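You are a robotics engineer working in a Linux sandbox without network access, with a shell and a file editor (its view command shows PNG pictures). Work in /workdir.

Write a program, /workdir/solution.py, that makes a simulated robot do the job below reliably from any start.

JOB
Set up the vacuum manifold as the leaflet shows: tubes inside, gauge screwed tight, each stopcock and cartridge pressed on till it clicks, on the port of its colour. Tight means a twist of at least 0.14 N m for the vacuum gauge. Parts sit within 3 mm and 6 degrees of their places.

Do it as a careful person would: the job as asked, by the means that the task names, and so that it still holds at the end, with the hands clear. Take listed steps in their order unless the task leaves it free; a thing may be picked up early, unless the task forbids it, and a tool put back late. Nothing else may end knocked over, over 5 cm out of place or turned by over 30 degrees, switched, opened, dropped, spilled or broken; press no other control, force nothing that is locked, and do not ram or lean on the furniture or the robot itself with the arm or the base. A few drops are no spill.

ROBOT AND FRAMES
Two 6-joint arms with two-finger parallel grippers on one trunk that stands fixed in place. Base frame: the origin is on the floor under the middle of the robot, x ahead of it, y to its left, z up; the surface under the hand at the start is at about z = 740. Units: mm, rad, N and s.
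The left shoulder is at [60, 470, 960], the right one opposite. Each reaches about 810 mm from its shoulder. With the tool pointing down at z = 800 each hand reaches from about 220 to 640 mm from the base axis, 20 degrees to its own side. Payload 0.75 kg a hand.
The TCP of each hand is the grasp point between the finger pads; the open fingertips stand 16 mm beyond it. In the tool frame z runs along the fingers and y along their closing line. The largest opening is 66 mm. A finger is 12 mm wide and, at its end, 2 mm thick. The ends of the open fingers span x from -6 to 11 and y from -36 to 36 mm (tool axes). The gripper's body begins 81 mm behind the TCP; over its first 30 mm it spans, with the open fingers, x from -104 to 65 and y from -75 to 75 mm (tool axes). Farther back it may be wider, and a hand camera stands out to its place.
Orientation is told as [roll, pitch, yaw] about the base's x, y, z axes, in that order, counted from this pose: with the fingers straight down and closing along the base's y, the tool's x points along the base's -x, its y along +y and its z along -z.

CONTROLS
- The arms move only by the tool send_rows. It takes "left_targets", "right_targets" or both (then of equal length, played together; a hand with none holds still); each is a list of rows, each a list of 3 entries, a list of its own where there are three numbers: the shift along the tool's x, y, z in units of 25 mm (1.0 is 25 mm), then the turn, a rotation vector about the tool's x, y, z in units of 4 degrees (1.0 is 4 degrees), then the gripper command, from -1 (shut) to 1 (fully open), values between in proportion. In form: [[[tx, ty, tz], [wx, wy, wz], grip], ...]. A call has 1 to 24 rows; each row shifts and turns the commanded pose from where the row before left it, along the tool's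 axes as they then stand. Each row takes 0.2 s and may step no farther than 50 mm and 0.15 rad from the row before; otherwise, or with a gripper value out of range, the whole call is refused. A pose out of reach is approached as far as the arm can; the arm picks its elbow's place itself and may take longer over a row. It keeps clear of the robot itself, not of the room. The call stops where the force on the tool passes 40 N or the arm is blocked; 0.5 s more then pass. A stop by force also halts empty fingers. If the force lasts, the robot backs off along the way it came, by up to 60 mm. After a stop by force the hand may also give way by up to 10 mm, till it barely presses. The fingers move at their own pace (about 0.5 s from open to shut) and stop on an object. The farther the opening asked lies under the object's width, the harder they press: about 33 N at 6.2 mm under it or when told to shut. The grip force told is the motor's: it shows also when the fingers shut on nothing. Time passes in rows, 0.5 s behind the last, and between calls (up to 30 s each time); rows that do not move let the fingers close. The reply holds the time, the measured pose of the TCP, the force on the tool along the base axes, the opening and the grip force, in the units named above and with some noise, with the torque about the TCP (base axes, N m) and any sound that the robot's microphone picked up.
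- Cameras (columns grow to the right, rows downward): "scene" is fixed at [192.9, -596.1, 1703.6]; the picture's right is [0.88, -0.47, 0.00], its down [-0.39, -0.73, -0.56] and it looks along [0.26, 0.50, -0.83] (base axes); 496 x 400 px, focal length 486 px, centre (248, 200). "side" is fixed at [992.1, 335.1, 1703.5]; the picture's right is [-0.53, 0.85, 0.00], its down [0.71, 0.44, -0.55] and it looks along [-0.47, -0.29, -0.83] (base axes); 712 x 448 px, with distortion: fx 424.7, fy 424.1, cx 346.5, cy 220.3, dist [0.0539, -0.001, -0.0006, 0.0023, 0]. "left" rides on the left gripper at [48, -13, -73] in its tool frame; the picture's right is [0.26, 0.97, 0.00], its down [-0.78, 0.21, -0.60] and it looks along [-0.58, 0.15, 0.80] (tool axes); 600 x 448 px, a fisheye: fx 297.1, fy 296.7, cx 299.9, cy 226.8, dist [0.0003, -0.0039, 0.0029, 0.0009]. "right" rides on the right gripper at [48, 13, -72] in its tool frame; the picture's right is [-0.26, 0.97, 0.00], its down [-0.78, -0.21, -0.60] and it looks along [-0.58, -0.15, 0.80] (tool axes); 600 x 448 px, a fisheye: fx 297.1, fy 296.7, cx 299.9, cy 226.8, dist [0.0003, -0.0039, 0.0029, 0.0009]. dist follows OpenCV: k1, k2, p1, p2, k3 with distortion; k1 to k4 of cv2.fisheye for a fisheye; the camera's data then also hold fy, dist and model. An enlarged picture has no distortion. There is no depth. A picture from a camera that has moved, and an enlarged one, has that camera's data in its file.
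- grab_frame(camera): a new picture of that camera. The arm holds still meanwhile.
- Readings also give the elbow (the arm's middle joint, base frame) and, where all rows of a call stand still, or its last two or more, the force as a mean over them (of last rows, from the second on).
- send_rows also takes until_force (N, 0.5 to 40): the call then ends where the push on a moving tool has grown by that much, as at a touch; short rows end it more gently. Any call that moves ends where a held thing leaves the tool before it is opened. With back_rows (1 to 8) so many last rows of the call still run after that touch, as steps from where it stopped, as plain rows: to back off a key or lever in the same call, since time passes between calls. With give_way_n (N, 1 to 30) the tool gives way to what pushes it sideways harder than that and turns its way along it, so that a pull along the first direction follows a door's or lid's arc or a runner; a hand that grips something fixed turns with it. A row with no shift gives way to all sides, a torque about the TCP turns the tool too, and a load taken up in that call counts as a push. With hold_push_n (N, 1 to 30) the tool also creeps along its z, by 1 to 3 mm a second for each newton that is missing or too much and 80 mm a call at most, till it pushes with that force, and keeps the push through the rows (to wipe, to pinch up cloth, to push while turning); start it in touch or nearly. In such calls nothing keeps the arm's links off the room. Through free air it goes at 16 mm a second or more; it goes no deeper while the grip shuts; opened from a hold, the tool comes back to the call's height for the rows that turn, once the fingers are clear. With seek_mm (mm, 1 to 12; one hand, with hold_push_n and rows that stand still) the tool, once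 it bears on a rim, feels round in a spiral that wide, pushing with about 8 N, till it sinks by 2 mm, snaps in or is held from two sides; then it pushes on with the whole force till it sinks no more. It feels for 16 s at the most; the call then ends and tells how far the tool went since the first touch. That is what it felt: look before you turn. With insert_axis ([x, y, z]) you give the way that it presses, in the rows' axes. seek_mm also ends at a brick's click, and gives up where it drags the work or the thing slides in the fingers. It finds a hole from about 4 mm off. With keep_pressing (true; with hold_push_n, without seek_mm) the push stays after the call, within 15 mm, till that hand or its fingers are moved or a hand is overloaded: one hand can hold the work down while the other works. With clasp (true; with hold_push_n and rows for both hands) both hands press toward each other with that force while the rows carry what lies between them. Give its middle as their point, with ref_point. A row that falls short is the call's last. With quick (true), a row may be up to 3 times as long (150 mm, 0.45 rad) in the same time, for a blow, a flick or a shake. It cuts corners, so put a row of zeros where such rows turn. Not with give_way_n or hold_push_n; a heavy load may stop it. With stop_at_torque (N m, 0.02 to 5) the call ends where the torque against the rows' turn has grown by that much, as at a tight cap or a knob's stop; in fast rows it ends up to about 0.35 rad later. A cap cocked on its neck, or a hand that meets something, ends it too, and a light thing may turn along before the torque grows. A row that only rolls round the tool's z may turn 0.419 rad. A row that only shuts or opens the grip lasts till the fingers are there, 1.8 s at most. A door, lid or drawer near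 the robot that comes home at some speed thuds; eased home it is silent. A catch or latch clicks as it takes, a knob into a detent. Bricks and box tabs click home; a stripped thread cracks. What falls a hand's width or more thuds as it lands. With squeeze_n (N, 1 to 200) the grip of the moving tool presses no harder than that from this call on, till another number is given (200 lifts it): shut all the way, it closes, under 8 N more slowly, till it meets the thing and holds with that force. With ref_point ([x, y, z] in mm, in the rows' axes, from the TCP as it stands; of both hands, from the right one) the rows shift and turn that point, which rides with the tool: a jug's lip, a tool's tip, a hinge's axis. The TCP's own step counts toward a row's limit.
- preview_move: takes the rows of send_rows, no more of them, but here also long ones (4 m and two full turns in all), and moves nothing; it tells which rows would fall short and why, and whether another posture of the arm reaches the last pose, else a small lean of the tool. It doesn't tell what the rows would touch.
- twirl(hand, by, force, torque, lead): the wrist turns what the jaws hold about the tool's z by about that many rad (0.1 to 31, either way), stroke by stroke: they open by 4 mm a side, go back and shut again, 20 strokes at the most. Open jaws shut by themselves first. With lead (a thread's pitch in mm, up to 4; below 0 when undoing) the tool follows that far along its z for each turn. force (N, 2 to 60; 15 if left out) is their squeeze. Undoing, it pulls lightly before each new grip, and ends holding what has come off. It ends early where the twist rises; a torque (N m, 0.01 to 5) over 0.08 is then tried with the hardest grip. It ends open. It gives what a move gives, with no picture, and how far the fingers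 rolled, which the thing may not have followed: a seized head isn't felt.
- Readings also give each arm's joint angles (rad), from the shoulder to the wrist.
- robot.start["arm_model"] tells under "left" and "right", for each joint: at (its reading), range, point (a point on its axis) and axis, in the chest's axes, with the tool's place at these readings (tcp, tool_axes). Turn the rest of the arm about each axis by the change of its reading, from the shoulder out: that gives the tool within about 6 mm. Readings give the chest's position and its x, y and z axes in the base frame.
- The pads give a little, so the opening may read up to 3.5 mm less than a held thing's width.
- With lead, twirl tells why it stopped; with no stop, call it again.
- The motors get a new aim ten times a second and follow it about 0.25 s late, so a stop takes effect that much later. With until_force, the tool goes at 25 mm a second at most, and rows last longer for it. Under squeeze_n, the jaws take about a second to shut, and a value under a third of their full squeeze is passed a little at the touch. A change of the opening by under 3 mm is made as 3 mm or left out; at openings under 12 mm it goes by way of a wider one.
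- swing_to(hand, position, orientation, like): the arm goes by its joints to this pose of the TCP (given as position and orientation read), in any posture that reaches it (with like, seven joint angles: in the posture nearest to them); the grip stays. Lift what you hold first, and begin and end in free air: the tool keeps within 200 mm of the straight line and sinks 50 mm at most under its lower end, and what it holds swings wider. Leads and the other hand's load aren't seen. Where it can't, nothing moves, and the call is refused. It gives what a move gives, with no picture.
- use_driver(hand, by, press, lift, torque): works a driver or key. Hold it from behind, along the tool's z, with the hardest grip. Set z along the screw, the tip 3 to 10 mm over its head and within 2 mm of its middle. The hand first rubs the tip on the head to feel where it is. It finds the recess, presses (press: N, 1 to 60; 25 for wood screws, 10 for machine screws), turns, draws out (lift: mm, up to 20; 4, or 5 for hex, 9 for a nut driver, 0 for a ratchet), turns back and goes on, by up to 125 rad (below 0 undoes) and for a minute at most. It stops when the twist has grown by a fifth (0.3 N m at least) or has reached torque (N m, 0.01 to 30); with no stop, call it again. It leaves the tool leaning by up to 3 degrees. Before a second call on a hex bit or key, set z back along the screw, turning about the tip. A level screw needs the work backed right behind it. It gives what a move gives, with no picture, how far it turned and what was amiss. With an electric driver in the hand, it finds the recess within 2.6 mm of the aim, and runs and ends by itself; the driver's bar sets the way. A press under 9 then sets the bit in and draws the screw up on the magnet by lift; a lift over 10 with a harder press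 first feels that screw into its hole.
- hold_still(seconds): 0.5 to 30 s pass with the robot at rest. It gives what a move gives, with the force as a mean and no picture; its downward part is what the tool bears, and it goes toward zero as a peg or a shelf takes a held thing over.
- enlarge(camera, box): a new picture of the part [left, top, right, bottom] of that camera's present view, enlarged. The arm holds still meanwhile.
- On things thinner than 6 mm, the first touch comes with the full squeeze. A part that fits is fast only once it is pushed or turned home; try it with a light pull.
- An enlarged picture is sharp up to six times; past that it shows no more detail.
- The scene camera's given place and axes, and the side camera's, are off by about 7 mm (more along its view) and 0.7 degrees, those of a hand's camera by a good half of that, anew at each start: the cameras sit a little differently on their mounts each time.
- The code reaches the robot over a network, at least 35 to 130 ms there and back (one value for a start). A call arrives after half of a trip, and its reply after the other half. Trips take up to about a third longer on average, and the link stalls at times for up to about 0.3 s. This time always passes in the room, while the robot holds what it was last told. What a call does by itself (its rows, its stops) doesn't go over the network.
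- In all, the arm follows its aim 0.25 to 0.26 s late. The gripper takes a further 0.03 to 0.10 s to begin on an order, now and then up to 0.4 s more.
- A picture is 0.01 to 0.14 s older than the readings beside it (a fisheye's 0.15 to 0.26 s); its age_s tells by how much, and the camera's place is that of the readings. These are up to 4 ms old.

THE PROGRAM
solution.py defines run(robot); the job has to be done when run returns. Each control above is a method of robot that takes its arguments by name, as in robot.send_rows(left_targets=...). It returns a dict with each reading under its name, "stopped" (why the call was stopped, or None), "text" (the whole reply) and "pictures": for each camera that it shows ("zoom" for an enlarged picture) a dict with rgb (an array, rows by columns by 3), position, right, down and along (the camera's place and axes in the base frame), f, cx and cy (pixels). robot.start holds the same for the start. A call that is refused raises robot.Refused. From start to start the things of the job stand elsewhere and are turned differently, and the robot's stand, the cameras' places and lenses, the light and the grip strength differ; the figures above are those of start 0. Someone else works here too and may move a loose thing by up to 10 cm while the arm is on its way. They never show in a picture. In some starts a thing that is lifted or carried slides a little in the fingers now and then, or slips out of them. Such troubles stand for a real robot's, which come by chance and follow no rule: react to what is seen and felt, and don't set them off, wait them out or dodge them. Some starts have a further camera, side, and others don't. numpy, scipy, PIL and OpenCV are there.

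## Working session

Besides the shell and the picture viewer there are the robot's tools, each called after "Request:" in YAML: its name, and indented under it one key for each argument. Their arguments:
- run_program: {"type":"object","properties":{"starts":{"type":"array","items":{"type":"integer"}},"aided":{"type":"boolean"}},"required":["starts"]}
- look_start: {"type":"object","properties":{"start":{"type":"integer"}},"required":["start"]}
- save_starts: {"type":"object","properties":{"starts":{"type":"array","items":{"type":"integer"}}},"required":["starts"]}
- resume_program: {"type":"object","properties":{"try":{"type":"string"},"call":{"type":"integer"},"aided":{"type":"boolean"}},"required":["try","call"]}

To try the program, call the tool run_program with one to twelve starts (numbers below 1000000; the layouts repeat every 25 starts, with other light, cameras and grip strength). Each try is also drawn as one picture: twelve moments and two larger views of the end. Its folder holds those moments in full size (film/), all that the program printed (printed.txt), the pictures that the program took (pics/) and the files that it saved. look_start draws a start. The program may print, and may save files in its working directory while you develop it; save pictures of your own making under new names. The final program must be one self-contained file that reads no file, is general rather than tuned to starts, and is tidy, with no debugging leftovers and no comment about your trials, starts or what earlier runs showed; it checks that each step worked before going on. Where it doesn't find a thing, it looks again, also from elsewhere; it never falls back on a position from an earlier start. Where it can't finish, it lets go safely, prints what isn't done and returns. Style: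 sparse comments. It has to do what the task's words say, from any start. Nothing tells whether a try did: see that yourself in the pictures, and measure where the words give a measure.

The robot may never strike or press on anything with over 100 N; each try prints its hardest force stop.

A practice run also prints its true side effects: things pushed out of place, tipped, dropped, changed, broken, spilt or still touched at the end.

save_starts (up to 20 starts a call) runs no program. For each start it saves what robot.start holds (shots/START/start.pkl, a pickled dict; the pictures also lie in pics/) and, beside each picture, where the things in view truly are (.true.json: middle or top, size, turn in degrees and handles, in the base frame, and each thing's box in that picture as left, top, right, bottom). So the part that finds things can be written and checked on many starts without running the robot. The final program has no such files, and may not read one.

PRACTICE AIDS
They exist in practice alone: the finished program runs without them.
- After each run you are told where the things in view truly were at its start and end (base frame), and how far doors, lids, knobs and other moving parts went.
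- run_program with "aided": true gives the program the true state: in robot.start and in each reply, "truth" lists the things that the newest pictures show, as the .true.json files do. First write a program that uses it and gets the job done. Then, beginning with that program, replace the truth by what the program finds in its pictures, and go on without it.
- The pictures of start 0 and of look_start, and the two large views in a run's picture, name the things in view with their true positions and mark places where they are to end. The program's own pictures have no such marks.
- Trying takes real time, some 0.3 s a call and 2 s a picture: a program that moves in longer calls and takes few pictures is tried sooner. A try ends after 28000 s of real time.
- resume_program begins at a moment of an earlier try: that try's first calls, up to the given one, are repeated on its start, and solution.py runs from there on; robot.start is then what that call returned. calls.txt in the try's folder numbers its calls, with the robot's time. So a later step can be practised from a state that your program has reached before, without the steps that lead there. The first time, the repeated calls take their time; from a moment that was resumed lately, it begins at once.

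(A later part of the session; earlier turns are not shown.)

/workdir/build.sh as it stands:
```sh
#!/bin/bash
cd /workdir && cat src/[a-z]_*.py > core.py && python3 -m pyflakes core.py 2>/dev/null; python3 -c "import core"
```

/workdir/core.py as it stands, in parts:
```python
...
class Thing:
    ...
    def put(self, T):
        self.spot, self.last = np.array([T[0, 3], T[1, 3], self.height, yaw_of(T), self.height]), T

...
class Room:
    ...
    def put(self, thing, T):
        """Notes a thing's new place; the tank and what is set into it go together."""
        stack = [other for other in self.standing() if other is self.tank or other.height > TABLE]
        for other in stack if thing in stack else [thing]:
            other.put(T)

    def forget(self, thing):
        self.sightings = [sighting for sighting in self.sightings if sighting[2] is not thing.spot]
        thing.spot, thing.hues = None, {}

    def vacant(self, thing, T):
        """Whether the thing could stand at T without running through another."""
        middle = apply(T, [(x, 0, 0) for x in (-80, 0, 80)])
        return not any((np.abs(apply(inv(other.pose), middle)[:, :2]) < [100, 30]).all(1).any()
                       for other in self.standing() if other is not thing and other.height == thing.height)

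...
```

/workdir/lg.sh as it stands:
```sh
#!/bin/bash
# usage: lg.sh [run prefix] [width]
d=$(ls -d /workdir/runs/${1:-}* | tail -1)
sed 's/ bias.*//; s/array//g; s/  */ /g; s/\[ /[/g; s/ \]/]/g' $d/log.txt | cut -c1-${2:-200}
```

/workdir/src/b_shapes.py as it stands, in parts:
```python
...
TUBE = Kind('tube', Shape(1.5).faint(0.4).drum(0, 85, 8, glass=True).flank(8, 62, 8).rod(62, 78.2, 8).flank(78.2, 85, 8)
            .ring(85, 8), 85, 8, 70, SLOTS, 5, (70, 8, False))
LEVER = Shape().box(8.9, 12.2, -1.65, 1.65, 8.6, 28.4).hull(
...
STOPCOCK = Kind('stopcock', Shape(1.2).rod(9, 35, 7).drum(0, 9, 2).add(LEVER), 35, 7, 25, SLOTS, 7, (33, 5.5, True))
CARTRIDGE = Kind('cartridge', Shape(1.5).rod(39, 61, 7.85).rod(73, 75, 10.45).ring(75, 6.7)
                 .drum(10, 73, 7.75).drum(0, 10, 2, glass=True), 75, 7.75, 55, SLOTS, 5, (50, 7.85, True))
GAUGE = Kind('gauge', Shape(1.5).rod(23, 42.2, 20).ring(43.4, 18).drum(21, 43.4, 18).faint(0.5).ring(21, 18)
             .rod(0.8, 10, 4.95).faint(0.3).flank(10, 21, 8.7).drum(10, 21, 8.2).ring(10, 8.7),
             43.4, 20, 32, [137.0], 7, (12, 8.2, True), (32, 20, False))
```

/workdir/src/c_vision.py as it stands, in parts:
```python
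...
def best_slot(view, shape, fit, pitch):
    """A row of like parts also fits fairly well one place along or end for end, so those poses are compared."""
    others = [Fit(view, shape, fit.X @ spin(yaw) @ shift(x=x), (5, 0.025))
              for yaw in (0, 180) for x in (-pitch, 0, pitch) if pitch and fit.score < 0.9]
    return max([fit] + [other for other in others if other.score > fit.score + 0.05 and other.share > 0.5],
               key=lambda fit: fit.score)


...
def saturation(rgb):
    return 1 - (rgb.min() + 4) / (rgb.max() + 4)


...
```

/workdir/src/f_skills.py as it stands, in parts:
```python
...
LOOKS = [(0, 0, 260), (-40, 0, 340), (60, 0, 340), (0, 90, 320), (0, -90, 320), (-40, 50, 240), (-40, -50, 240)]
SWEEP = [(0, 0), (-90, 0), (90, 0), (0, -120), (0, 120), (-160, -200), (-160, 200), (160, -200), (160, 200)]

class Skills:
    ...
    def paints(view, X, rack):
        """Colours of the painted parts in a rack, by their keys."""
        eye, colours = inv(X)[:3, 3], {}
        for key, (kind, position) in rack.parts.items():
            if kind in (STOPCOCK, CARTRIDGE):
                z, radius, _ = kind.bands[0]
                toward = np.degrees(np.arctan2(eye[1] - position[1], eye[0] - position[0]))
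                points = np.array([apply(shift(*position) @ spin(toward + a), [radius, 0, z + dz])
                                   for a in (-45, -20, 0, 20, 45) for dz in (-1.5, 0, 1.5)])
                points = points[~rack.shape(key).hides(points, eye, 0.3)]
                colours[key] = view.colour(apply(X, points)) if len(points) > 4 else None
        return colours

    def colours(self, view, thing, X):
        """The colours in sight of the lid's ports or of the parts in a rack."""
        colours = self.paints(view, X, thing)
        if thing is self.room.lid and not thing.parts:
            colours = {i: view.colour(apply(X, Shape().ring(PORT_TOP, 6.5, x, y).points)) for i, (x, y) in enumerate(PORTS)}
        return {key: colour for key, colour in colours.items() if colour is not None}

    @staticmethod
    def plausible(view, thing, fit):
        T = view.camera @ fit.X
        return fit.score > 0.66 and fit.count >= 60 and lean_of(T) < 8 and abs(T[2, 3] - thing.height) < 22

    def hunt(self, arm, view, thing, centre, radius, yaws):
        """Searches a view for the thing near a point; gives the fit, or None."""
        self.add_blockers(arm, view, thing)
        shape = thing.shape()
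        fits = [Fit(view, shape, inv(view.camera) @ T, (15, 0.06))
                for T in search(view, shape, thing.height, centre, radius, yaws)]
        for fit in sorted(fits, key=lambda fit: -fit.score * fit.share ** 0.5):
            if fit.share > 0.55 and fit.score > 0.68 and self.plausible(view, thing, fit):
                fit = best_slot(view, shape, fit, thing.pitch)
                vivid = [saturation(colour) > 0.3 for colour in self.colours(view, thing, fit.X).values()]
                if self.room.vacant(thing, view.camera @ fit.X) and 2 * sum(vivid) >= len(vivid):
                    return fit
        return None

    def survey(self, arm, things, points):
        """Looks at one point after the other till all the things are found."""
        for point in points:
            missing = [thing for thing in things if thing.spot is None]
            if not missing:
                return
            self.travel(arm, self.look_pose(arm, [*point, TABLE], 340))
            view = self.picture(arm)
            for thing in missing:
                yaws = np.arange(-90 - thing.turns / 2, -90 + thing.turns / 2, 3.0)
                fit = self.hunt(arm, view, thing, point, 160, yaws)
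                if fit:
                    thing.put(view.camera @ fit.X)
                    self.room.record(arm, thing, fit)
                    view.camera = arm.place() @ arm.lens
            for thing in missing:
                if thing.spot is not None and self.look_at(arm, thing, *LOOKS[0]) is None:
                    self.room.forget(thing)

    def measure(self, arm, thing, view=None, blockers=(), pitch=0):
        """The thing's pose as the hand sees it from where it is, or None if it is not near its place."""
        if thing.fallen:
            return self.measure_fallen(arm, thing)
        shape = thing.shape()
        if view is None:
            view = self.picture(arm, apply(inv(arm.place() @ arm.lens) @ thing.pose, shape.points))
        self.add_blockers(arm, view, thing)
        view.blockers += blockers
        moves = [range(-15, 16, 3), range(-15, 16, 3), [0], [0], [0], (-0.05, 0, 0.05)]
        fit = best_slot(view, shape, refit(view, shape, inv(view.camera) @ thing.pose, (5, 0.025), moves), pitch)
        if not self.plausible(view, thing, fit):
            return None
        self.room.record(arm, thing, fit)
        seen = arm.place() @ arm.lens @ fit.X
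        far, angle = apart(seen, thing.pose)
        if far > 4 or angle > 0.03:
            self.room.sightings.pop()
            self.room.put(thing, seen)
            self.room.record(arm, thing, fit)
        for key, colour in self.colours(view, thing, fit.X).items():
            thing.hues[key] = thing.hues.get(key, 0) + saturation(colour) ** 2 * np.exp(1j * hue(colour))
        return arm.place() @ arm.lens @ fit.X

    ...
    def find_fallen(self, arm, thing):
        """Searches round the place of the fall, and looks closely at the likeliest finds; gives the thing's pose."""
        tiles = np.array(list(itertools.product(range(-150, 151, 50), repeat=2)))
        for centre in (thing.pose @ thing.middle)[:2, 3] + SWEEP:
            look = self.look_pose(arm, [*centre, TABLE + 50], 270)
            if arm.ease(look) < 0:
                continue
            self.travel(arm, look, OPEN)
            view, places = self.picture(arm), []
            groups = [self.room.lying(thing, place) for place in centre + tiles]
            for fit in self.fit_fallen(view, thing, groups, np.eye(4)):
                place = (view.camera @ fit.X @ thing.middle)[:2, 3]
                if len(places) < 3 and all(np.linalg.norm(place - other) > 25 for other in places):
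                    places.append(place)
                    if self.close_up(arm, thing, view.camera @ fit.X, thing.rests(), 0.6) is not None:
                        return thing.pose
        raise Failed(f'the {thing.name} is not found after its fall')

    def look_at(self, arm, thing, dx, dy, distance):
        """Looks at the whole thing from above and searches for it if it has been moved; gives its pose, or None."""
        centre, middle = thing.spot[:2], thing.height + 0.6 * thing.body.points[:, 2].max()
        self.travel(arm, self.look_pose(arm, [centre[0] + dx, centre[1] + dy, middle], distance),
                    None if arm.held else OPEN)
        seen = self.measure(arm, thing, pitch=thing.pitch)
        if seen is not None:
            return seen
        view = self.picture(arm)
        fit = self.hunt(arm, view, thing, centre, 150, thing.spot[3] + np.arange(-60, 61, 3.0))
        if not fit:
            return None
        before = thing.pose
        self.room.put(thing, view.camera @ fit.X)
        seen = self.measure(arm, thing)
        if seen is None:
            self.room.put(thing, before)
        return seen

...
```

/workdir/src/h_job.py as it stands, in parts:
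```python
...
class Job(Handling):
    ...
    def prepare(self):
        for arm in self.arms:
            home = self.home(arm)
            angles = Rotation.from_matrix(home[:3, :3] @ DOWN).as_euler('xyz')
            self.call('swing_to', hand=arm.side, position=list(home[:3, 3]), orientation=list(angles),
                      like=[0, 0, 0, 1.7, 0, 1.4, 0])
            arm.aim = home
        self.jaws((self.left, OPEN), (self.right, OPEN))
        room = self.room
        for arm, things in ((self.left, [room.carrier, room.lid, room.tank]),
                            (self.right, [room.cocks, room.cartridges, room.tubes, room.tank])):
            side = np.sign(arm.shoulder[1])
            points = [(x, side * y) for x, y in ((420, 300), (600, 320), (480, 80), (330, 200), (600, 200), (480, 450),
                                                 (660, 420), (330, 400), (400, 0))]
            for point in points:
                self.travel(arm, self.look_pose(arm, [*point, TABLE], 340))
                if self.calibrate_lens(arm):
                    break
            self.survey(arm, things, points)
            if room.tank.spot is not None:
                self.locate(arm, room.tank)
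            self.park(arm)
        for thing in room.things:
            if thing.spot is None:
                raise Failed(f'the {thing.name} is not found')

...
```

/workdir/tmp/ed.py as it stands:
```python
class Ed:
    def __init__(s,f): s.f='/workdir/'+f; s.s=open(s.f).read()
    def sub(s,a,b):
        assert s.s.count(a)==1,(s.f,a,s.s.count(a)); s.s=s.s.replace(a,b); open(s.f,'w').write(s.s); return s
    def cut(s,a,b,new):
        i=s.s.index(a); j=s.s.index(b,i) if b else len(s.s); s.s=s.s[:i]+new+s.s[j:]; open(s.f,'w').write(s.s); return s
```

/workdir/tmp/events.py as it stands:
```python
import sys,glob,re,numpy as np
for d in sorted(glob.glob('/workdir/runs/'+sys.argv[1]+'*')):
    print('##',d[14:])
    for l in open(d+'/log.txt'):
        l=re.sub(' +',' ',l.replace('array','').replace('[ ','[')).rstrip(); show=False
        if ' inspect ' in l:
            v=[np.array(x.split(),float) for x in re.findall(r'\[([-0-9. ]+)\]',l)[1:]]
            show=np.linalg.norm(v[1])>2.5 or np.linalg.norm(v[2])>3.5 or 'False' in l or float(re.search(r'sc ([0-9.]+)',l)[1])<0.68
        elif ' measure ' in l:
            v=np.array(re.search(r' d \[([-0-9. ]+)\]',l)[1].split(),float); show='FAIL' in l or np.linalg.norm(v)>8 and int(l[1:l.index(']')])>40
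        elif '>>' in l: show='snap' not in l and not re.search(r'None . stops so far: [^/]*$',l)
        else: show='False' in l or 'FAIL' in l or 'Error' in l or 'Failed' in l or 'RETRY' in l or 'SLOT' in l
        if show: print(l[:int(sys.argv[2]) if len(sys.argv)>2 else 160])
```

```bash
cd /workdir && PYTHONPATH=tmp python3 - <<'E'
from ed import Ed
e=Ed('src/f_skills.py')
e.sub("SWEEP = [(0, 0), (-90, 0), (90, 0), (0, -120), (0, 120), (-160, -200), (-160, 200), (160, -200), (160, 200)]",
      "SWEEP = np.array(list(itertools.product((280, 430, 580), range(-600, 601, 150))))")
e.sub("""        for centre in (thing.pose @ thing.middle)[:2, 3] + SWEEP:
""","""        fall = (thing.pose @ thing.middle)[:2, 3]
        for centre in [fall, *SWEEP[np.argsort(np.linalg.norm(SWEEP - fall, axis=1))]]:
""")
e.sub('''        """Colours of the painted parts in a rack, by their keys."""''','''        """Colours of the parts in a rack, by their keys."""''')
e.sub("            if kind in (STOPCOCK, CARTRIDGE):\n","            if kind is not GAUGE:\n")
e.sub('''    def plausible(view, thing, fit):
        T = view.camera @ fit.X
        return fit.score > 0.66 and''','''    def plausible(view, thing, fit, least):
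        T = view.camera @ fit.X
        return fit.score > least and''')
e.sub('''            if fit.share > 0.55 and fit.score > 0.68 and self.plausible(view, thing, fit):
                fit = best_slot(view, shape, fit, thing.pitch)
                vivid = [saturation(colour) > 0.3 for colour in self.colours(view, thing, fit.X).values()]
                if self.room.vacant(thing, view.camera @ fit.X) and 2 * sum(vivid) >= len(vivid):
                    return fit
''','''            if fit.share > 0.55 and self.plausible(view, thing, fit, 0.6):
                fit = best_slot(view, shape, fit, thing.pitch)
                vivid = [saturation(colour) > 0.3 for colour in self.colours(view, thing, fit.X).values()]
                painted = not vivid or (np.mean(vivid) >= 0.5) == (thing is not self.room.tubes)
                if fit.score > 0.68 and painted and self.room.vacant(thing, view.camera @ fit.X):
                    return fit
''')
e.sub('''        for point in points:
            missing''','''        for point, least in zip(points, np.linspace(0.8, 0.7, len(points))):
            missing''')
e.sub("self.look_at(arm, thing, *LOOKS[0]) is None:","self.look_at(arm, thing, *LOOKS[0], least) is None:")
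e.sub("def measure(self, arm, thing, view=None, blockers=(), pitch=0):","def measure(self, arm, thing, view=None, blockers=(), pitch=0, least=0.66):")
e.sub("if not self.plausible(view, thing, fit):","if not self.plausible(view, thing, fit, least):")
e.sub("def look_at(self, arm, thing, dx, dy, distance):","def look_at(self, arm, thing, dx, dy, distance, least=0.66):")
e.sub("seen = self.measure(arm, thing, pitch=thing.pitch)","seen = self.measure(arm, thing, pitch=thing.pitch, least=least)")
e.sub("""        self.room.put(thing, view.camera @ fit.X)
        seen = self.measure(arm, thing)
""","""        self.room.put(thing, view.camera @ fit.X)
        seen = self.measure(arm, thing, least=least)
""")
e=Ed('src/b_shapes.py')
e.sub("SLOTS, 5, (70, 8, False))","SLOTS, 5, (50, 8, False))")
e=Ed('src/h_job.py')
e.sub("""        room = self.room
        for arm, things in""","""        room = self.room
        for thing in room.things:
            room.forget(thing)
        for arm, things in""")
E
grep -n "room.carrier.parts\|thing is self.room.lid" src/*.py; ./build.sh; cp tmp/devsol.py solution.py; sed -i 's/N\[.dump.\]=1/pass/' solution.py; rm -rf runs/02*/pics runs/03[0-3]*/pics; cp -r src tmp/src_v5; python3 -c "import core"
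```

```text
src/f_skills.py:179:        if thing is self.room.lid and not thing.parts:
```

```bash
cd /workdir && PYTHONPATH=tmp python3 - <<'E'
from ed import Ed
e=Ed('src/f_skills.py')
e.sub("        colours = self.paints(view, X, thing)\n","        colours = {} if thing is self.room.carrier else self.paints(view, X, thing)\n")
E
./build.sh; python3 -c "import core"; cat solution.py
```

```text
import sys; sys.path.insert(0,'/workdir')
from dev import *
def run(robot):
    pass
    steps(Job(Proxy(robot)),ALL)
```

Request:
run_program:
  starts: [59,76,77,78,79,80,81,82,83,85]
  aided: true

```text
start 59: the program ran to its end; ended at 1302 s after 601 calls; force stops 0; side effects: none; picture: runs/035_start59/film.png
truly, at the start (base frame, mm): manifold tank middle [497.0, 49.0, 793.0], turned -71.0 degrees; tube carrier middle [441.0, 332.0, 786.0], turned -88.0 degrees; manifold lid middle [621.0, 379.0, 763.0], turned -88.0 degrees; collection tube middle [682.0, -249.0, 787.0], turned -78.0 degrees; collection tube middle [690.0, -288.0, 787.0], turned -78.0 degrees; collection tube middle [699.0, -327.0, 787.0], turned -78.0 degrees; collection tube middle [707.0, -366.0, 787.0], turned -78.0 degrees; collection tube middle [716.0, -405.0, 787.0], turned -78.0 degrees; red stopcock middle [371.0, -274.0, 764.0], turned -69.0 degrees; red cartridge middle [593.0, -343.0, 782.0], turned -98.0 degrees; yellow stopcock middle [400.0, -348.0, 764.0], turned -69.0 degrees; yellow cartridge middle [609.0, -224.0, 782.0], turned -98.0 degrees; green stopcock middle [342.0, -199.0, 764.0], turned -69.0 degrees; green cartridge middle [588.0, -383.0, 782.0], turned -98.0 degrees; blue stopcock middle [357.0, -236.0, 764.0], turned -69.0 degrees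; blue cartridge middle [598.0, -303.0, 782.0], turned -98.0 degrees
truly, at the end (base frame, mm): manifold tank middle [338.0, 27.0, 793.0], turned -69.0 degrees; tube carrier middle [339.0, 27.0, 794.0], turned -69.0 degrees; manifold lid middle [337.0, 25.0, 855.0], turned -69.0 degrees; collection tube middle [290.0, 116.0, 794.0], turned 11.0 degrees; red stopcock middle [288.0, 112.0, 887.0], turned -70.0 degrees; red cartridge middle [288.0, 114.0, 933.0], turned -109.0 degrees; yellow stopcock middle [301.0, 79.0, 887.0], turned -71.0 degrees; yellow cartridge middle [300.0, 81.0, 933.0], turned -98.0 degrees; green stopcock middle [313.0, 47.0, 887.0], turned -69.0 degrees; green cartridge middle [313.0, 48.0, 933.0], turned -59.0 degrees; blue stopcock middle [326.0, 14.0, 887.0], turned -70.0 degrees; blue cartridge middle [325.0, 15.0, 933.0], turned -59.0 degrees; purple stopcock middle [338.0, -19.0, 887.0], turned -69.0 degrees; purple cartridge middle [338.0, -17.0, 933.0], turned -45.0 degrees; vacuum gauge middle [359.0, -73.0, 891.0], turned 123.0 degrees; valve holder middle [380.0, -303.0, 748.0], turned -69.0 degrees
Trying again: the tube carrier has slipped out of the fingers
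JUDGE OK worst 2.5 mm 2 deg yaws [-1.0, -2.0, 0.0, -1.0, 0.0] calls 601

start 76: the program ran to its end; ended at 1201 s after 581 calls; force stops 0; side effects: none; picture: runs/035_start76/film.png
truly, at the start (base frame, mm): manifold tank middle [452.0, 61.0, 793.0], turned -76.0 degrees; tube carrier middle [382.0, 381.0, 786.0], turned -72.0 degrees; manifold lid middle [626.0, 384.0, 763.0], turned -88.0 degrees; collection tube middle [651.0, -254.0, 787.0], turned -80.0 degrees; collection tube middle [658.0, -294.0, 787.0], turned -80.0 degrees; collection tube middle [664.0, -333.0, 787.0], turned -80.0 degrees; collection tube middle [671.0, -372.0, 787.0], turned -80.0 degrees; collection tube middle [678.0, -412.0, 787.0], turned -80.0 degrees; red stopcock middle [339.0, -247.0, 764.0], turned -73.0 degrees; red cartridge middle [578.0, -275.0, 782.0], turned -86.0 degrees; yellow stopcock middle [363.0, -323.0, 764.0], turned -73.0 degrees; yellow cartridge middle [569.0, -155.0, 782.0], turned -86.0 degrees; green stopcock middle [315.0, -171.0, 764.0], turned -73.0 degrees; green cartridge middle [581.0, -315.0, 782.0], turned -86.0 degrees; blue stopcock middle [327.0, -209.0, 764.0], turned -73.0 degrees; blue cartridge middle [575.0, -235.0, 782.0], turned -86.0 degrees
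truly, at the end (base frame, mm): manifold tank middle [336.0, 24.0, 793.0], turned -75.0 degrees; tube carrier middle [336.0, 24.0, 794.0], turned -75.0 degrees; manifold lid middle [335.0, 22.0, 855.0], turned -75.0 degrees; collection tube middle [295.0, 117.0, 794.0], turned -4.0 degrees; red stopcock middle [295.0, 114.0, 887.0], turned -75.0 degrees; red cartridge middle [295.0, 115.0, 933.0], turned -115.0 degrees; yellow stopcock middle [304.0, 80.0, 887.0], turned -76.0 degrees; yellow cartridge middle [303.0, 81.0, 933.0], turned -104.0 degrees; green stopcock middle [313.0, 46.0, 887.0], turned -75.0 degrees; green cartridge middle [313.0, 48.0, 933.0], turned -64.0 degrees; blue stopcock middle [322.0, 12.0, 887.0], turned -75.0 degrees; blue cartridge middle [322.0, 14.0, 933.0], turned -65.0 degrees; purple stopcock middle [331.0, -22.0, 887.0], turned -75.0 degrees; purple cartridge middle [331.0, -20.0, 933.0], turned -35.0 degrees; vacuum gauge middle [346.0, -78.0, 891.0], turned 115.0 degrees; valve holder middle [345.0, -278.0, 748.0], turned -73.0 degrees
JUDGE OK worst 2.6 mm 1 deg yaws [0.0, -1.0, 0.0, 0.0, 0.0] calls 581

start 77: the program ran to its end; ended at 1221 s after 593 calls; force stops 0; side effects: none; picture: runs/035_start77/film.png
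truly, at the start (base frame, mm): manifold tank middle [473.0, 26.0, 793.0], turned -81.0 degrees; tube carrier middle [389.0, 352.0, 786.0], turned -68.0 degrees; manifold lid middle [635.0, 360.0, 763.0], turned -90.0 degrees; collection tube middle [690.0, -227.0, 787.0], turned -101.0 degrees; collection tube middle [682.0, -266.0, 787.0], turned -101.0 degrees; collection tube middle [674.0, -306.0, 787.0], turned -101.0 degrees; collection tube middle [666.0, -345.0, 787.0], turned -101.0 degrees; collection tube middle [658.0, -384.0, 787.0], turned -101.0 degrees; red stopcock middle [396.0, -243.0, 764.0], turned -79.0 degrees; red cartridge middle [575.0, -374.0, 782.0], turned -85.0 degrees; yellow stopcock middle [411.0, -321.0, 764.0], turned -79.0 degrees; yellow cartridge middle [566.0, -255.0, 782.0], turned -85.0 degrees; green stopcock middle [381.0, -164.0, 764.0], turned -79.0 degrees; green cartridge middle [579.0, -414.0, 782.0], turned -85.0 degrees; blue stopcock middle [388.0, -204.0, 764.0], turned -79.0 degrees; blue cartridge middle [572.0, -334.0, 782.0], turned -85.0 degrees
truly, at the end (base frame, mm): manifold tank middle [320.0, 22.0, 793.0], turned -80.0 degrees; tube carrier middle [321.0, 22.0, 794.0], turned -80.0 degrees; manifold lid middle [320.0, 21.0, 855.0], turned -80.0 degrees; collection tube middle [289.0, 118.0, 794.0], turned 38.0 degrees; red stopcock middle [287.0, 115.0, 887.0], turned -80.0 degrees; red cartridge middle [287.0, 116.0, 933.0], turned -109.0 degrees; yellow stopcock middle [293.0, 80.0, 887.0], turned -81.0 degrees; yellow cartridge middle [293.0, 82.0, 933.0], turned 8.0 degrees; green stopcock middle [300.0, 46.0, 887.0], turned -80.0 degrees; green cartridge middle [300.0, 48.0, 933.0], turned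 10.0 degrees; blue stopcock middle [306.0, 11.0, 887.0], turned -80.0 degrees; blue cartridge middle [306.0, 13.0, 933.0], turned -69.0 degrees; purple stopcock middle [312.0, -23.0, 887.0], turned -81.0 degrees; purple cartridge middle [312.0, -21.0, 933.0], turned -68.0 degrees; vacuum gauge middle [323.0, -80.0, 891.0], turned 116.0 degrees; valve holder middle [400.0, -273.0, 748.0], turned -78.0 degrees
JUDGE OK worst 2.1 mm 1 deg yaws [0.0, -1.0, 0.0, 0.0, -1.0] calls 593

start 78: the program ran to its end; ended at 1226 s after 587 calls; force stops 0; side effects: none; picture: runs/035_start78/film.png
truly, at the start (base frame, mm): manifold tank middle [525.0, 33.0, 793.0], turned -71.0 degrees; tube carrier middle [401.0, 353.0, 786.0], turned -109.0 degrees; manifold lid middle [626.0, 368.0, 763.0], turned -92.0 degrees; collection tube middle [674.0, -257.0, 787.0], turned -95.0 degrees; collection tube middle [670.0, -297.0, 787.0], turned -95.0 degrees; collection tube middle [666.0, -337.0, 787.0], turned -95.0 degrees; collection tube middle [663.0, -376.0, 787.0], turned -95.0 degrees; collection tube middle [659.0, -416.0, 787.0], turned -95.0 degrees; red stopcock middle [341.0, -257.0, 764.0], turned -58.0 degrees; red cartridge middle [567.0, -380.0, 782.0], turned -89.0 degrees; yellow stopcock middle [383.0, -325.0, 764.0], turned -58.0 degrees; yellow cartridge middle [566.0, -260.0, 782.0], turned -89.0 degrees; green stopcock middle [299.0, -189.0, 764.0], turned -58.0 degrees; green cartridge middle [568.0, -420.0, 782.0], turned -89.0 degrees; blue stopcock middle [320.0, -223.0, 764.0], turned -58.0 degrees; blue cartridge middle [567.0, -340.0, 782.0], turned -89.0 degrees
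truly, at the end (base frame, mm): manifold tank middle [350.0, 15.0, 793.0], turned -70.0 degrees; tube carrier middle [350.0, 15.0, 794.0], turned -70.0 degrees; manifold lid middle [351.0, 15.0, 855.0], turned -71.0 degrees; collection tube middle [303.0, 104.0, 794.0], turned -10.0 degrees; red stopcock middle [304.0, 102.0, 887.0], turned -71.0 degrees; red cartridge middle [303.0, 104.0, 933.0], turned -111.0 degrees; yellow stopcock middle [316.0, 69.0, 887.0], turned -72.0 degrees; yellow cartridge middle [315.0, 71.0, 933.0], turned 8.0 degrees; green stopcock middle [327.0, 36.0, 887.0], turned -71.0 degrees; green cartridge middle [327.0, 38.0, 933.0], turned 1.0 degrees; blue stopcock middle [339.0, 3.0, 887.0], turned -71.0 degrees; blue cartridge middle [340.0, 4.0, 933.0], turned -60.0 degrees; purple stopcock middle [351.0, -30.0, 887.0], turned -72.0 degrees; purple cartridge middle [350.0, -28.0, 933.0], turned -21.0 degrees; vacuum gauge middle [370.0, -85.0, 891.0], turned 130.0 degrees; valve holder middle [356.0, -283.0, 748.0], turned -58.0 degrees
JUDGE OK worst 2.7 mm 2 deg yaws [-1.0, -2.0, -1.0, -1.0, -2.0] calls 587

start 79: the program ran to its end; ended at 1222 s after 588 calls; force stops 0; side effects: none; picture: runs/035_start79/film.png
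truly, at the start (base frame, mm): manifold tank middle [470.0, 56.0, 793.0], turned -76.0 degrees; tube carrier middle [424.0, 378.0, 786.0], turned -103.0 degrees; manifold lid middle [619.0, 350.0, 763.0], turned -88.0 degrees; collection tube middle [633.0, -251.0, 787.0], turned -88.0 degrees; collection tube middle [634.0, -291.0, 787.0], turned -88.0 degrees; collection tube middle [636.0, -331.0, 787.0], turned -88.0 degrees; collection tube middle [637.0, -371.0, 787.0], turned -88.0 degrees; collection tube middle [638.0, -411.0, 787.0], turned -88.0 degrees; red stopcock middle [347.0, -275.0, 764.0], turned -102.0 degrees; red cartridge middle [548.0, -361.0, 782.0], turned -89.0 degrees; yellow stopcock middle [330.0, -353.0, 764.0], turned -102.0 degrees; yellow cartridge middle [545.0, -241.0, 782.0], turned -89.0 degrees; green stopcock middle [364.0, -197.0, 764.0], turned -102.0 degrees; green cartridge middle [549.0, -401.0, 782.0], turned -89.0 degrees; blue stopcock middle [355.0, -236.0, 764.0], turned -102.0 degrees; blue cartridge middle [547.0, -321.0, 782.0], turned -89.0 degrees
truly, at the end (base frame, mm): manifold tank middle [326.0, 24.0, 793.0], turned -74.0 degrees; tube carrier middle [326.0, 24.0, 794.0], turned -74.0 degrees; manifold lid middle [325.0, 22.0, 855.0], turned -74.0 degrees; collection tube middle [285.0, 116.0, 794.0], turned -14.0 degrees; red stopcock middle [284.0, 113.0, 887.0], turned -75.0 degrees; red cartridge middle [284.0, 115.0, 933.0], turned -115.0 degrees; yellow stopcock middle [294.0, 79.0, 887.0], turned -74.0 degrees; yellow cartridge middle [293.0, 81.0, 933.0], turned 5.0 degrees; green stopcock middle [303.0, 45.0, 887.0], turned -74.0 degrees; green cartridge middle [303.0, 47.0, 933.0], turned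 -38.0 degrees; blue stopcock middle [313.0, 12.0, 887.0], turned -74.0 degrees; blue cartridge middle [312.0, 13.0, 933.0], turned -75.0 degrees; purple stopcock middle [322.0, -22.0, 887.0], turned -74.0 degrees; purple cartridge middle [322.0, -20.0, 933.0], turned -9.0 degrees; vacuum gauge middle [338.0, -78.0, 891.0], turned 83.0 degrees; valve holder middle [336.0, -305.0, 748.0], turned -102.0 degrees
JUDGE OK worst 2.3 mm 1 deg yaws [-1.0, 0.0, 0.0, 0.0, 0.0] calls 588

start 80: the program ran to its end; ended at 1214 s after 588 calls; force stops 0; side effects: none; picture: runs/035_start80/film.png
truly, at the start (base frame, mm): manifold tank middle [485.0, 64.0, 793.0], turned -88.0 degrees; tube carrier middle [430.0, 339.0, 786.0], turned -67.0 degrees; manifold lid middle [627.0, 363.0, 763.0], turned -91.0 degrees; collection tube middle [687.0, -268.0, 787.0], turned -107.0 degrees; collection tube middle [675.0, -306.0, 787.0], turned -107.0 degrees; collection tube middle [663.0, -344.0, 787.0], turned -107.0 degrees; collection tube middle [651.0, -382.0, 787.0], turned -107.0 degrees; collection tube middle [640.0, -420.0, 787.0], turned -107.0 degrees; red stopcock middle [426.0, -266.0, 764.0], turned -111.0 degrees; red cartridge middle [548.0, -380.0, 782.0], turned -93.0 degrees; yellow stopcock middle [397.0, -341.0, 764.0], turned -111.0 degrees; yellow cartridge middle [554.0, -260.0, 782.0], turned -93.0 degrees; green stopcock middle [455.0, -191.0, 764.0], turned -111.0 degrees; green cartridge middle [546.0, -420.0, 782.0], turned -93.0 degrees; blue stopcock middle [440.0, -229.0, 764.0], turned -111.0 degrees; blue cartridge middle [550.0, -340.0, 782.0], turned -93.0 degrees
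truly, at the end (base frame, mm): manifold tank middle [314.0, 13.0, 793.0], turned -88.0 degrees; tube carrier middle [314.0, 13.0, 794.0], turned -87.0 degrees; manifold lid middle [313.0, 12.0, 855.0], turned -88.0 degrees; collection tube middle [296.0, 77.0, 794.0], turned -16.0 degrees; collection tube middle [295.0, 113.0, 794.0], turned -29.0 degrees; red stopcock middle [295.0, 109.0, 887.0], turned -88.0 degrees; red cartridge middle [295.0, 111.0, 933.0], turned -108.0 degrees; yellow stopcock middle [296.0, 74.0, 887.0], turned -87.0 degrees; yellow cartridge middle [296.0, 76.0, 933.0], turned -107.0 degrees; green stopcock middle [297.0, 39.0, 887.0], turned -88.0 degrees; green cartridge middle [297.0, 41.0, 933.0], turned 1.0 degrees; blue stopcock middle [299.0, 4.0, 887.0], turned -88.0 degrees; blue cartridge middle [299.0, 6.0, 933.0], turned -106.0 degrees; purple stopcock middle [300.0, -31.0, 887.0], turned -88.0 degrees; purple cartridge middle [300.0, -29.0, 933.0], turned -16.0 degrees; vacuum gauge middle [302.0, -89.0, 891.0], turned 80.0 degrees
JUDGE OK worst 1.9 mm 1 deg yaws [0.0, 1.0, 0.0, 0.0, 0.0] calls 588

start 81: the program ran to its end; ended at 1393 s after 687 calls; force stops 0; side effects: none; picture: runs/035_start81/film.png
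truly, at the start (base frame, mm): manifold tank middle [513.0, 50.0, 793.0], turned -95.0 degrees; tube carrier middle [493.0, 382.0, 786.0], turned -92.0 degrees; manifold lid middle [626.0, 377.0, 763.0], turned -92.0 degrees; collection tube middle [632.0, -212.0, 787.0], turned -84.0 degrees; collection tube middle [636.0, -252.0, 787.0], turned -84.0 degrees; collection tube middle [640.0, -292.0, 787.0], turned -84.0 degrees; collection tube middle [644.0, -332.0, 787.0], turned -84.0 degrees; collection tube middle [648.0, -371.0, 787.0], turned -84.0 degrees; red stopcock middle [367.0, -256.0, 764.0], turned -109.0 degrees; red cartridge middle [562.0, -323.0, 782.0], turned -87.0 degrees; yellow stopcock middle [340.0, -332.0, 764.0], turned -109.0 degrees; yellow cartridge middle [557.0, -203.0, 782.0], turned -87.0 degrees; green stopcock middle [393.0, -181.0, 764.0], turned -109.0 degrees; green cartridge middle [564.0, -363.0, 782.0], turned -87.0 degrees; blue stopcock middle [380.0, -218.0, 764.0], turned -109.0 degrees; blue cartridge middle [560.0, -283.0, 782.0], turned -87.0 degrees
truly, at the end (base frame, mm): manifold tank middle [303.0, 13.0, 793.0], turned -90.0 degrees; tube carrier middle [303.0, 13.0, 794.0], turned -90.0 degrees; manifold lid middle [304.0, 12.0, 855.0], turned -90.0 degrees; collection tube middle [289.0, -27.0, 794.0], turned -12.0 degrees; collection tube middle [289.0, 43.0, 794.0], turned -17.0 degrees; collection tube middle [289.0, 78.0, 794.0], turned 22.0 degrees; collection tube middle [288.0, 113.0, 794.0], turned -10.0 degrees; red stopcock middle [289.0, 111.0, 887.0], turned -90.0 degrees; red cartridge middle [289.0, 112.0, 933.0], turned -110.0 degrees; yellow stopcock middle [289.0, 76.0, 887.0], turned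 -90.0 degrees; yellow cartridge middle [289.0, 77.0, 933.0], turned -98.0 degrees; green stopcock middle [289.0, 41.0, 887.0], turned -90.0 degrees; green cartridge middle [289.0, 42.0, 933.0], turned 0.0 degrees; blue stopcock middle [289.0, 6.0, 887.0], turned -90.0 degrees; blue cartridge middle [290.0, 7.0, 933.0], turned -66.0 degrees; purple stopcock middle [289.0, -29.0, 887.0], turned -90.0 degrees
JUDGE ('BAD', 2, ['vacuum gauge unseen', 'purple cartridge unseen']) worst 2.3 mm 2 deg yaws [0.0, 0.0, 0.0, 0.0, 0.0] calls 687

start 82: the program ran to its end; ended at 1219 s after 599 calls; force stops 0; side effects: none; picture: runs/035_start82/film.png
truly, at the start (base frame, mm): manifold tank middle [456.0, 4.0, 793.0], turned -95.0 degrees; tube carrier middle [379.0, 297.0, 786.0], turned -68.0 degrees; manifold lid middle [635.0, 360.0, 763.0], turned -90.0 degrees; collection tube middle [650.0, -185.0, 787.0], turned -88.0 degrees; collection tube middle [651.0, -225.0, 787.0], turned -88.0 degrees; collection tube middle [653.0, -265.0, 787.0], turned -88.0 degrees; collection tube middle [654.0, -305.0, 787.0], turned -88.0 degrees; collection tube middle [655.0, -345.0, 787.0], turned -88.0 degrees; red stopcock middle [374.0, -249.0, 764.0], turned -64.0 degrees; red cartridge middle [562.0, -377.0, 782.0], turned -95.0 degrees; yellow stopcock middle [409.0, -321.0, 764.0], turned -64.0 degrees; yellow cartridge middle [574.0, -258.0, 782.0], turned -95.0 degrees; green stopcock middle [338.0, -178.0, 764.0], turned -64.0 degrees; green cartridge middle [559.0, -417.0, 782.0], turned -95.0 degrees; blue stopcock middle [356.0, -213.0, 764.0], turned -64.0 degrees; blue cartridge middle [566.0, -337.0, 782.0], turned -95.0 degrees
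truly, at the end (base frame, mm): manifold tank middle [291.0, 9.0, 793.0], turned -90.0 degrees; tube carrier middle [290.0, 9.0, 794.0], turned -91.0 degrees; manifold lid middle [290.0, 10.0, 855.0], turned -90.0 degrees; collection tube middle [277.0, 110.0, 794.0], turned -11.0 degrees; red stopcock middle [275.0, 108.0, 887.0], turned -91.0 degrees; red cartridge middle [275.0, 110.0, 933.0], turned -110.0 degrees; yellow stopcock middle [275.0, 73.0, 887.0], turned -92.0 degrees; yellow cartridge middle [275.0, 75.0, 933.0], turned -98.0 degrees; green stopcock middle [275.0, 38.0, 887.0], turned -91.0 degrees; green cartridge middle [274.0, 40.0, 933.0], turned -60.0 degrees; blue stopcock middle [275.0, 3.0, 887.0], turned -91.0 degrees; blue cartridge middle [276.0, 5.0, 933.0], turned -60.0 degrees; purple stopcock middle [275.0, -32.0, 887.0], turned -92.0 degrees; purple cartridge middle [273.0, -29.0, 933.0], turned -42.0 degrees; vacuum gauge middle [275.0, -90.0, 891.0], turned 124.0 degrees; valve holder middle [386.0, -277.0, 748.0], turned -63.0 degrees
JUDGE ('BAD', 1, ['purple cartridge']) worst 3.6 mm 3 deg yaws [-1.0, -2.0, -1.0, -1.0, -2.0] calls 599

start 83: the program ran to its end; ended at 1265 s after 632 calls; force stops 0; side effects: none; picture: runs/035_start83/film.png
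truly, at the start (base frame, mm): manifold tank middle [509.0, 68.0, 793.0], turned -61.0 degrees; tube carrier middle [480.0, 378.0, 786.0], turned -87.0 degrees; manifold lid middle [626.0, 365.0, 763.0], turned -91.0 degrees; collection tube middle [662.0, -187.0, 787.0], turned -94.0 degrees; collection tube middle [659.0, -227.0, 787.0], turned -94.0 degrees; collection tube middle [656.0, -267.0, 787.0], turned -94.0 degrees; collection tube middle [653.0, -307.0, 787.0], turned -94.0 degrees; collection tube middle [650.0, -347.0, 787.0], turned -94.0 degrees; red stopcock middle [424.0, -201.0, 764.0], turned -96.0 degrees; red cartridge middle [573.0, -328.0, 782.0], turned -81.0 degrees; yellow stopcock middle [416.0, -281.0, 764.0], turned -96.0 degrees; yellow cartridge middle [554.0, -209.0, 782.0], turned -81.0 degrees; green stopcock middle [433.0, -122.0, 764.0], turned -96.0 degrees; green cartridge middle [580.0, -367.0, 782.0], turned -81.0 degrees; blue stopcock middle [429.0, -162.0, 764.0], turned -96.0 degrees; blue cartridge middle [567.0, -288.0, 782.0], turned -81.0 degrees
truly, at the end (base frame, mm): manifold tank middle [308.0, 16.0, 793.0], turned -84.0 degrees; tube carrier middle [309.0, 15.0, 794.0], turned -84.0 degrees; manifold lid middle [307.0, 17.0, 855.0], turned -84.0 degrees; collection tube middle [285.0, 113.0, 794.0], turned -24.0 degrees; red cartridge middle [282.0, 115.0, 933.0], turned -114.0 degrees; yellow stopcock middle [285.0, 78.0, 887.0], turned -84.0 degrees; yellow cartridge middle [285.0, 80.0, 933.0], turned 2.0 degrees; green stopcock middle [289.0, 43.0, 887.0], turned -84.0 degrees; green cartridge middle [288.0, 46.0, 933.0], turned -51.0 degrees; blue stopcock middle [292.0, 8.0, 887.0], turned -84.0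 degrees; blue cartridge middle [292.0, 10.0, 933.0], turned -64.0 degrees; purple stopcock middle [296.0, -26.0, 887.0], turned -85.0 degrees; purple cartridge middle [296.0, -24.0, 933.0], turned -8.0 degrees; vacuum gauge middle [301.0, -84.0, 891.0], turned 84.0 degrees; valve holder middle [418.0, -234.0, 748.0], turned -96.0 degrees; cartridge holder middle [566.0, -289.0, 754.0], turned -81.0 degrees
JUDGE OK worst 2.7 mm 2 deg yaws [0.0, 0.0, 0.0, 0.0, -1.0] calls 632

start 85: the program ran to its end; ended at 1274 s after 597 calls; force stops 0; side effects: none; picture: runs/035_start85/film.png
truly, at the start (base frame, mm): manifold tank middle [538.0, 40.0, 793.0], turned -101.0 degrees; tube carrier middle [420.0, 361.0, 786.0], turned -109.0 degrees; manifold lid middle [621.0, 363.0, 763.0], turned -88.0 degrees; collection tube middle [651.0, -233.0, 787.0], turned -74.0 degrees; collection tube middle [662.0, -272.0, 787.0], turned -74.0 degrees; collection tube middle [673.0, -310.0, 787.0], turned -74.0 degrees; collection tube middle [684.0, -349.0, 787.0], turned -74.0 degrees; collection tube middle [694.0, -387.0, 787.0], turned -74.0 degrees; red stopcock middle [383.0, -255.0, 764.0], turned -87.0 degrees; red cartridge middle [581.0, -321.0, 782.0], turned -91.0 degrees; yellow stopcock middle [387.0, -335.0, 764.0], turned -87.0 degrees; yellow cartridge middle [584.0, -201.0, 782.0], turned -91.0 degrees; green stopcock middle [379.0, -176.0, 764.0], turned -87.0 degrees; green cartridge middle [580.0, -361.0, 782.0], turned -91.0 degrees; blue stopcock middle [381.0, -216.0, 764.0], turned -87.0 degrees; blue cartridge middle [582.0, -281.0, 782.0], turned -91.0 degrees
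truly, at the end (base frame, mm): manifold tank middle [307.0, 7.0, 793.0], turned -90.0 degrees; tube carrier middle [308.0, 7.0, 794.0], turned -91.0 degrees; manifold lid middle [306.0, 7.0, 855.0], turned -90.0 degrees; collection tube middle [294.0, 73.0, 794.0], turned 28.0 degrees; collection tube middle [294.0, 107.0, 794.0], turned 18.0 degrees; red stopcock middle [292.0, 105.0, 887.0], turned -91.0 degrees; red cartridge middle [292.0, 107.0, 933.0], turned -110.0 degrees; yellow stopcock middle [292.0, 70.0, 887.0], turned -92.0 degrees; yellow cartridge middle [292.0, 72.0, 933.0], turned -99.0 degrees; green stopcock middle [291.0, 35.0, 887.0], turned -90.0 degrees; green cartridge middle [291.0, 37.0, 933.0], turned -30.0 degrees; blue stopcock middle [291.0, 0.0, 887.0], turned -90.0 degrees; blue cartridge middle [291.0, 2.0, 933.0], turned -70.0 degrees; purple stopcock middle [291.0, -35.0, 887.0], turned -90.0 degrees; purple cartridge middle [291.0, -33.0, 933.0], turned -51.0 degrees; vacuum gauge middle [291.0, -93.0, 891.0], turned 108.0 degrees
JUDGE OK worst 2.3 mm 2 deg yaws [-1.0, -2.0, 0.0, 0.0, 0.0] calls 597
```

```bash
cd /workdir; python3 tmp/events.py 035 130 | head -50; ./lg.sh 035_start82 150 | sed -n '/put_cartridge:4/,$p' | grep -v "calib\|thing " | head -60
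```

```text
## 035_start59
[24] SLOT switch 0.69 -> 0.89
[66] >> send_rows stopped in row 6 (left hand): the held thing left the tool; the commanded pose is now the measured one | stopped
[66] RETRY Lost('the tube carrier has slipped out of the fingers')
## 035_start76
## 035_start77
[97] inspect tube True sc 0.86 sh 0.84 n 130 pinch [1.8 0. 12.1] tip d [2.2 -0.3 -1.4] rot [0.2 2.3 -0.1] lean 2.2 gap 14.6 0.3s
[142] inspect tube True sc 0.92 sh 0.81 n 137 pinch [0.6 -0. 10.6] tip d [3.1 0.8 -1.7] rot [-0.6 2.9 0.3] lean 2.6 gap 14.3 0.3s
[450] inspect stopcock True sc 0.98 sh 0.60 n 47 pinch [0.5 -0.2 15.5] tip d [2.2 0. 1.9] rot [0.1 2.2 0.5] lean 2.2 gap 12.7 0.3s
## 035_start78
## 035_start79
[99] inspect tube True sc 0.84 sh 0.85 n 128 pinch [0.2 -0. 10.2] tip d [1.9 -0.8 -1.7] rot [0.4 1.6 -0.4] lean 1.8 gap 14.8 0.3s
[328] inspect stopcock True sc 0.93 sh 0.64 n 57 pinch [0.6 0. 11.1] tip d [-0.5 -0.1 -0.3] rot [2.9 -0.5 3.5] lean 0.6 gap 12.8 0
[518] inspect cartridge True sc 0.95 sh 0.72 n 111 pinch [3.1 -0.1 10.4] tip d [-1.2 1.8 0.7] rot [-1.4 -3.3 0.5] lean 4.0 gap 14.
## 035_start80
[451] inspect stopcock True sc 0.67 sh 0.62 n 40 pinch [-1.1 -0.1 12.7] tip d [-0.4 -0. 0.6] rot [-0.1 0.3 0.1] lean 0.5 gap 12.8 
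[453] inspect stopcock True sc 0.59 sh 0.61 n 35 pinch [-1.2 -0.2 12.9] tip d [-0.2 -0.1 0.2] rot [0.1 -0.1 -0. ] lean 0.4 gap 12.
[543] inspect cartridge True sc 0.94 sh 0.72 n 108 pinch [1.1 0. 7.5] tip d [-2.3 0.8 -1.9] rot [-0.4 -3.7 0.1] lean 3.8 gap 14.5 
## 035_start81
[63] measure left tank FAIL sc 0.24 sh 0.80 n 109 d [-2.4 15.2 2.7] [-0.2 0.6 -0. ] 0.6s
[118] dip_in False [3. -2. -3.6 -0.1 -0.3 0.1]
[129] inspect tube carrier True sc 0.84 sh 0.52 n 260 pinch [-0.3 0.1 12.2] tip d [-6. 0.9 0.3] rot [-0.7 -4.8 1.1] lean 5.2 gap 1
[129] dip_in False [ 7.4 1.9 -11. 0.8 -5.1 -1.2]
[208] inspect tube True sc 0.66 sh 0.83 n 99 pinch [1. 0.1 11.3] tip d [0.3 -0.2 0. ] rot [0.2 -0.4 -0.1] lean 0.6 gap 14.6 0.3s
[396] inspect stopcock True sc 0.94 sh 0.65 n 59 pinch [1.4 -0.1 12.2] tip d [0.4 -0.1 -0.3] rot [2. 0. 2.9] lean 0.5 gap 12.6 0.2
[468] inspect stopcock True sc 0.95 sh 0.64 n 58 pinch [1.3 -0. 13.1] tip d [1.5 0.2 -1. ] rot [-0.4 3.9 0.2] lean 4.1 gap 12.6 0.
[636] inspect cartridge True sc 0.94 sh 0.76 n 116 pinch [0. 0.1 12.2] tip d [-2.6 -0.5 0.7] rot [0.5 -2.2 -0.2] lean 1.1 gap 16.0
## 035_start82
## 035_start83
[194] inspect tube True sc 0.74 sh 0.80 n 110 pinch [0.2 0. 12.4] tip d [3. 1.6 -2. ] rot [-1.1 2.8 0.7] lean 3.3 gap 14.4 0.3s
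[479] inspect stopcock True sc 0.79 sh 0.69 n 52 pinch [-0.1 -0. 10.9] tip d [0.1 0.1 0.1] rot [-13.5 -0.1 -28.5] lean 0.2 gap 12.
## 035_start85
[87] inspect tube carrier True sc 0.78 sh 0.46 n 214 pinch [0.3 0.1 12.2] tip d [0.5 -2.4 -1. ] rot [1.6 -0. -0.1] lean 1.8 gap 17
[87] dip_in False [1. -1.1 -6.7 -1.6 -0.8 0.1]
[565] ===== put_cartridge:4
[567] travel right [575.3 -298.5 852.1] miss [0. -0.9 -1.7] 0.3 deg gap 65.6 str 470 q5 0.67
[568] measure right cartridge rack (([576.5, -338.8, 741.1]), -95.6, 'lean 0.1') sc 0.98 sh 1.00 n 290 d [1. 0.1 -0.1] [-0.1 0.1 0.1] 0.2s
[569] slide right [575.4 -299.5 848.] miss [-0.4 -0.9 -0.8] 0.4 deg gap 31.6 str 470 q5 0.67
[570] slide right [575.4 -299.5 812.] miss [1.4 -0.5 0.3] 0.6 deg gap 31.6 str 466 q5 0.59
[571] measure right cartridge rack (([576.4, -338.9, 741.3]), -95.7, 'lean 0.0') sc 0.96 sh 1.00 n 329 d [1. 0.2 0.1] [-0. 0. -0.] 0.2s
[572] slide right [575.3 -299.5 812.2] miss [-0.3 -0.1 -0.6] 0.2 deg gap 31.6 str 465 q5 0.58
[573] jaws [('right', 0.0, 15.6, 32.8, ([575.4, -299.6, 812.]))]
[574] slide right [575.4 -299.6 846.6] miss [-1.4 -0.6 -0.9] 0.1 deg gap 15.5 str 469 q5 0.65
[575] inspect cartridge True sc 0.96 sh 0.75 n 117 pinch [0.7 0. 11.5] tip d [0.5 0.2 -0.2] rot [-0.1 -0.2 0.1] lean 0.2 gap 15.5 0.1s
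[575] took ('cartridge', 1) 0.8s
[576] travel right [282.8 -35.1 994.6] miss [-1.5 -0.2 -2.4] 0.2 deg gap 15.5 str 461 q5 0.94
[577] inspect cartridge True sc 0.98 sh 0.75 n 118 pinch [0.6 0.1 11.5] tip d [-0. 0.2 -0.] rot [-0.1 -0. 0.1] lean 0.2 gap 15.5 0.1s
[578] measure right lid (([300. , 8.4, 830.5]), -90.2, 'lean 0.1') sc 0.86 sh 0.53 n 541 d [0.3 0.3 -0.4] [-0.1 -0. 0.1] 1.7s
[579] slide right [283.1 -35.2 974.2] miss [-0.3 1.9 0.3] 0.4 deg gap 15.5 str 453 q5 0.89
[580] inspect cartridge True sc 0.97 sh 0.74 n 117 pinch [0.7 0.1 11.5] tip d [-0. 0.1 -0.] rot [-0. -0. 0.] lean 0.4 gap 15.5 0.1s
[581] measure right lid (([299. , 8.1, 831.1]), -90.3, 'lean 0.4') sc 0.87 sh 0.47 n 490 d [0.8 0. 0.2] [-0.2 -0.3 -0.1] 1.7s
[582] slide right [282.3 -34.9 972.] miss [0. -0.5 -1.3] 0.4 deg gap 15.5 str 453 q5 0.90
[583] lower to 5.0 push 0 got [-0.2 0.4 7.6] [0.1 -0.1 -0.1] F [1.4 3.1 2.2] gap 15.5
[584] lower to 0 push 2.5 got [-1.1 2.4 4.2] [0.9 0.4 0.] F [1.5 3.4 6.2] gap 15.5
[585] >> send_rows None | heard: snap
[585] press True h -0.6 [-2.4 -1.7 -3.5]
[586] jaws [('right', 0.0, 15.3, 32.7, ([282.1, -34.5, 960.6]))]
[587] jaws [('right', 34, 34.3, 0.0, ([282.6, -34.5, 960.5]))]
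[588] checkpoint put_cartridge4
[588] ===== check
[589] travel right [265. -14.5 1033.6] miss [-1.2 0.2 -1.] 0.3 deg gap 66.0 str 572 q5 1.77
[590] measure right lid (([298. , 10.4, 830.5]), -90.1, 'lean 0.1') sc 0.73 sh 0.84 n 772 d [-1.7 -1.1 -0.4] [-0.1 0. 0.2] 3.4s
[591] travel right [201.8 -28.6 1108.8] miss [0.2 0.3 0.2] 0.1 deg gap 66.0 str 583 q5 1.98
[592] measure right lid (([298.3, 10. , 830.9]), -90.1, 'lean 0.0') sc 0.75 sh 1.00 n 945 d [-1.4 -0.8 -0.2] [-0.1 -0. 0.2] 3.6s
[592] colours [5.6 46.7 109.4 -132.6 -78.] [56.7 113.9 31.8 15.4 13.5]
[593] travel right [264.9 -14.5 1033.6] miss [2.3 -1.6 2.4] 0.2 deg gap 66.0 str 572 q5 1.78
[594] measure right lid (([298.3, 9.9, 830.6]), -90.3, 'lean 0.1') sc 0.70 sh 0.81 n 724 d [-1.1 -0.7 -0.4] [-0.1 0.1 0.] 3.5s
[595] travel right [329.9 -423.1 990.1] miss [0.5 -2.2 1.3] 0.2 deg gap 66.0 str 360 q5 1.37
[595] checkpoint check
[599] judge tube carrier [0. -1. 0.] 1.0
[599] judge manifold lid [-1. -1. -0.5] 0
[599] judge vacuum gauge [-1. -1. 0.] 0
[599] judge red stopcock [-1. -1. -0.5] 1.0
[599] judge red cartridge [-1. -1. -0.5] 0
[599] judge yellow stopcock [-1. -1. -0.5] 2.0
[599] judge yellow cartridge [-1. -1. -0.5] 0
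[599] judge green stopcock [-1. -1. -0.5] 1.0
[599] judge green cartridge [-1. -2. -0.5] 2
[599] judge blue stopcock [-1. -1. -0.5] 1.0
[599] judge blue cartridge [-1. 0. -0.5] 1
[599] judge purple stopcock [-1. -1. -0.5] 2.0
[599] judge purple cartridge [-2. -3. -0.5] 3
[599] judge collection tube[277.0, 110.0, 794.0] [-1. 1. -0.5] 0
[599] judge collection tube[277.0, 75.0, 794.0] [-1. 1. -0.5] 0
[599] judge collection tube[276.0, 39.0, 794.0] [-0. 0. -0.5] 0
[599] judge collection tube[276.0, 4.0, 794.0] [-0. 0. -0.5] 0
[599] judge collection tube[275.0, -30.0, 794.0] [-1. -1. -0.5] 0
```

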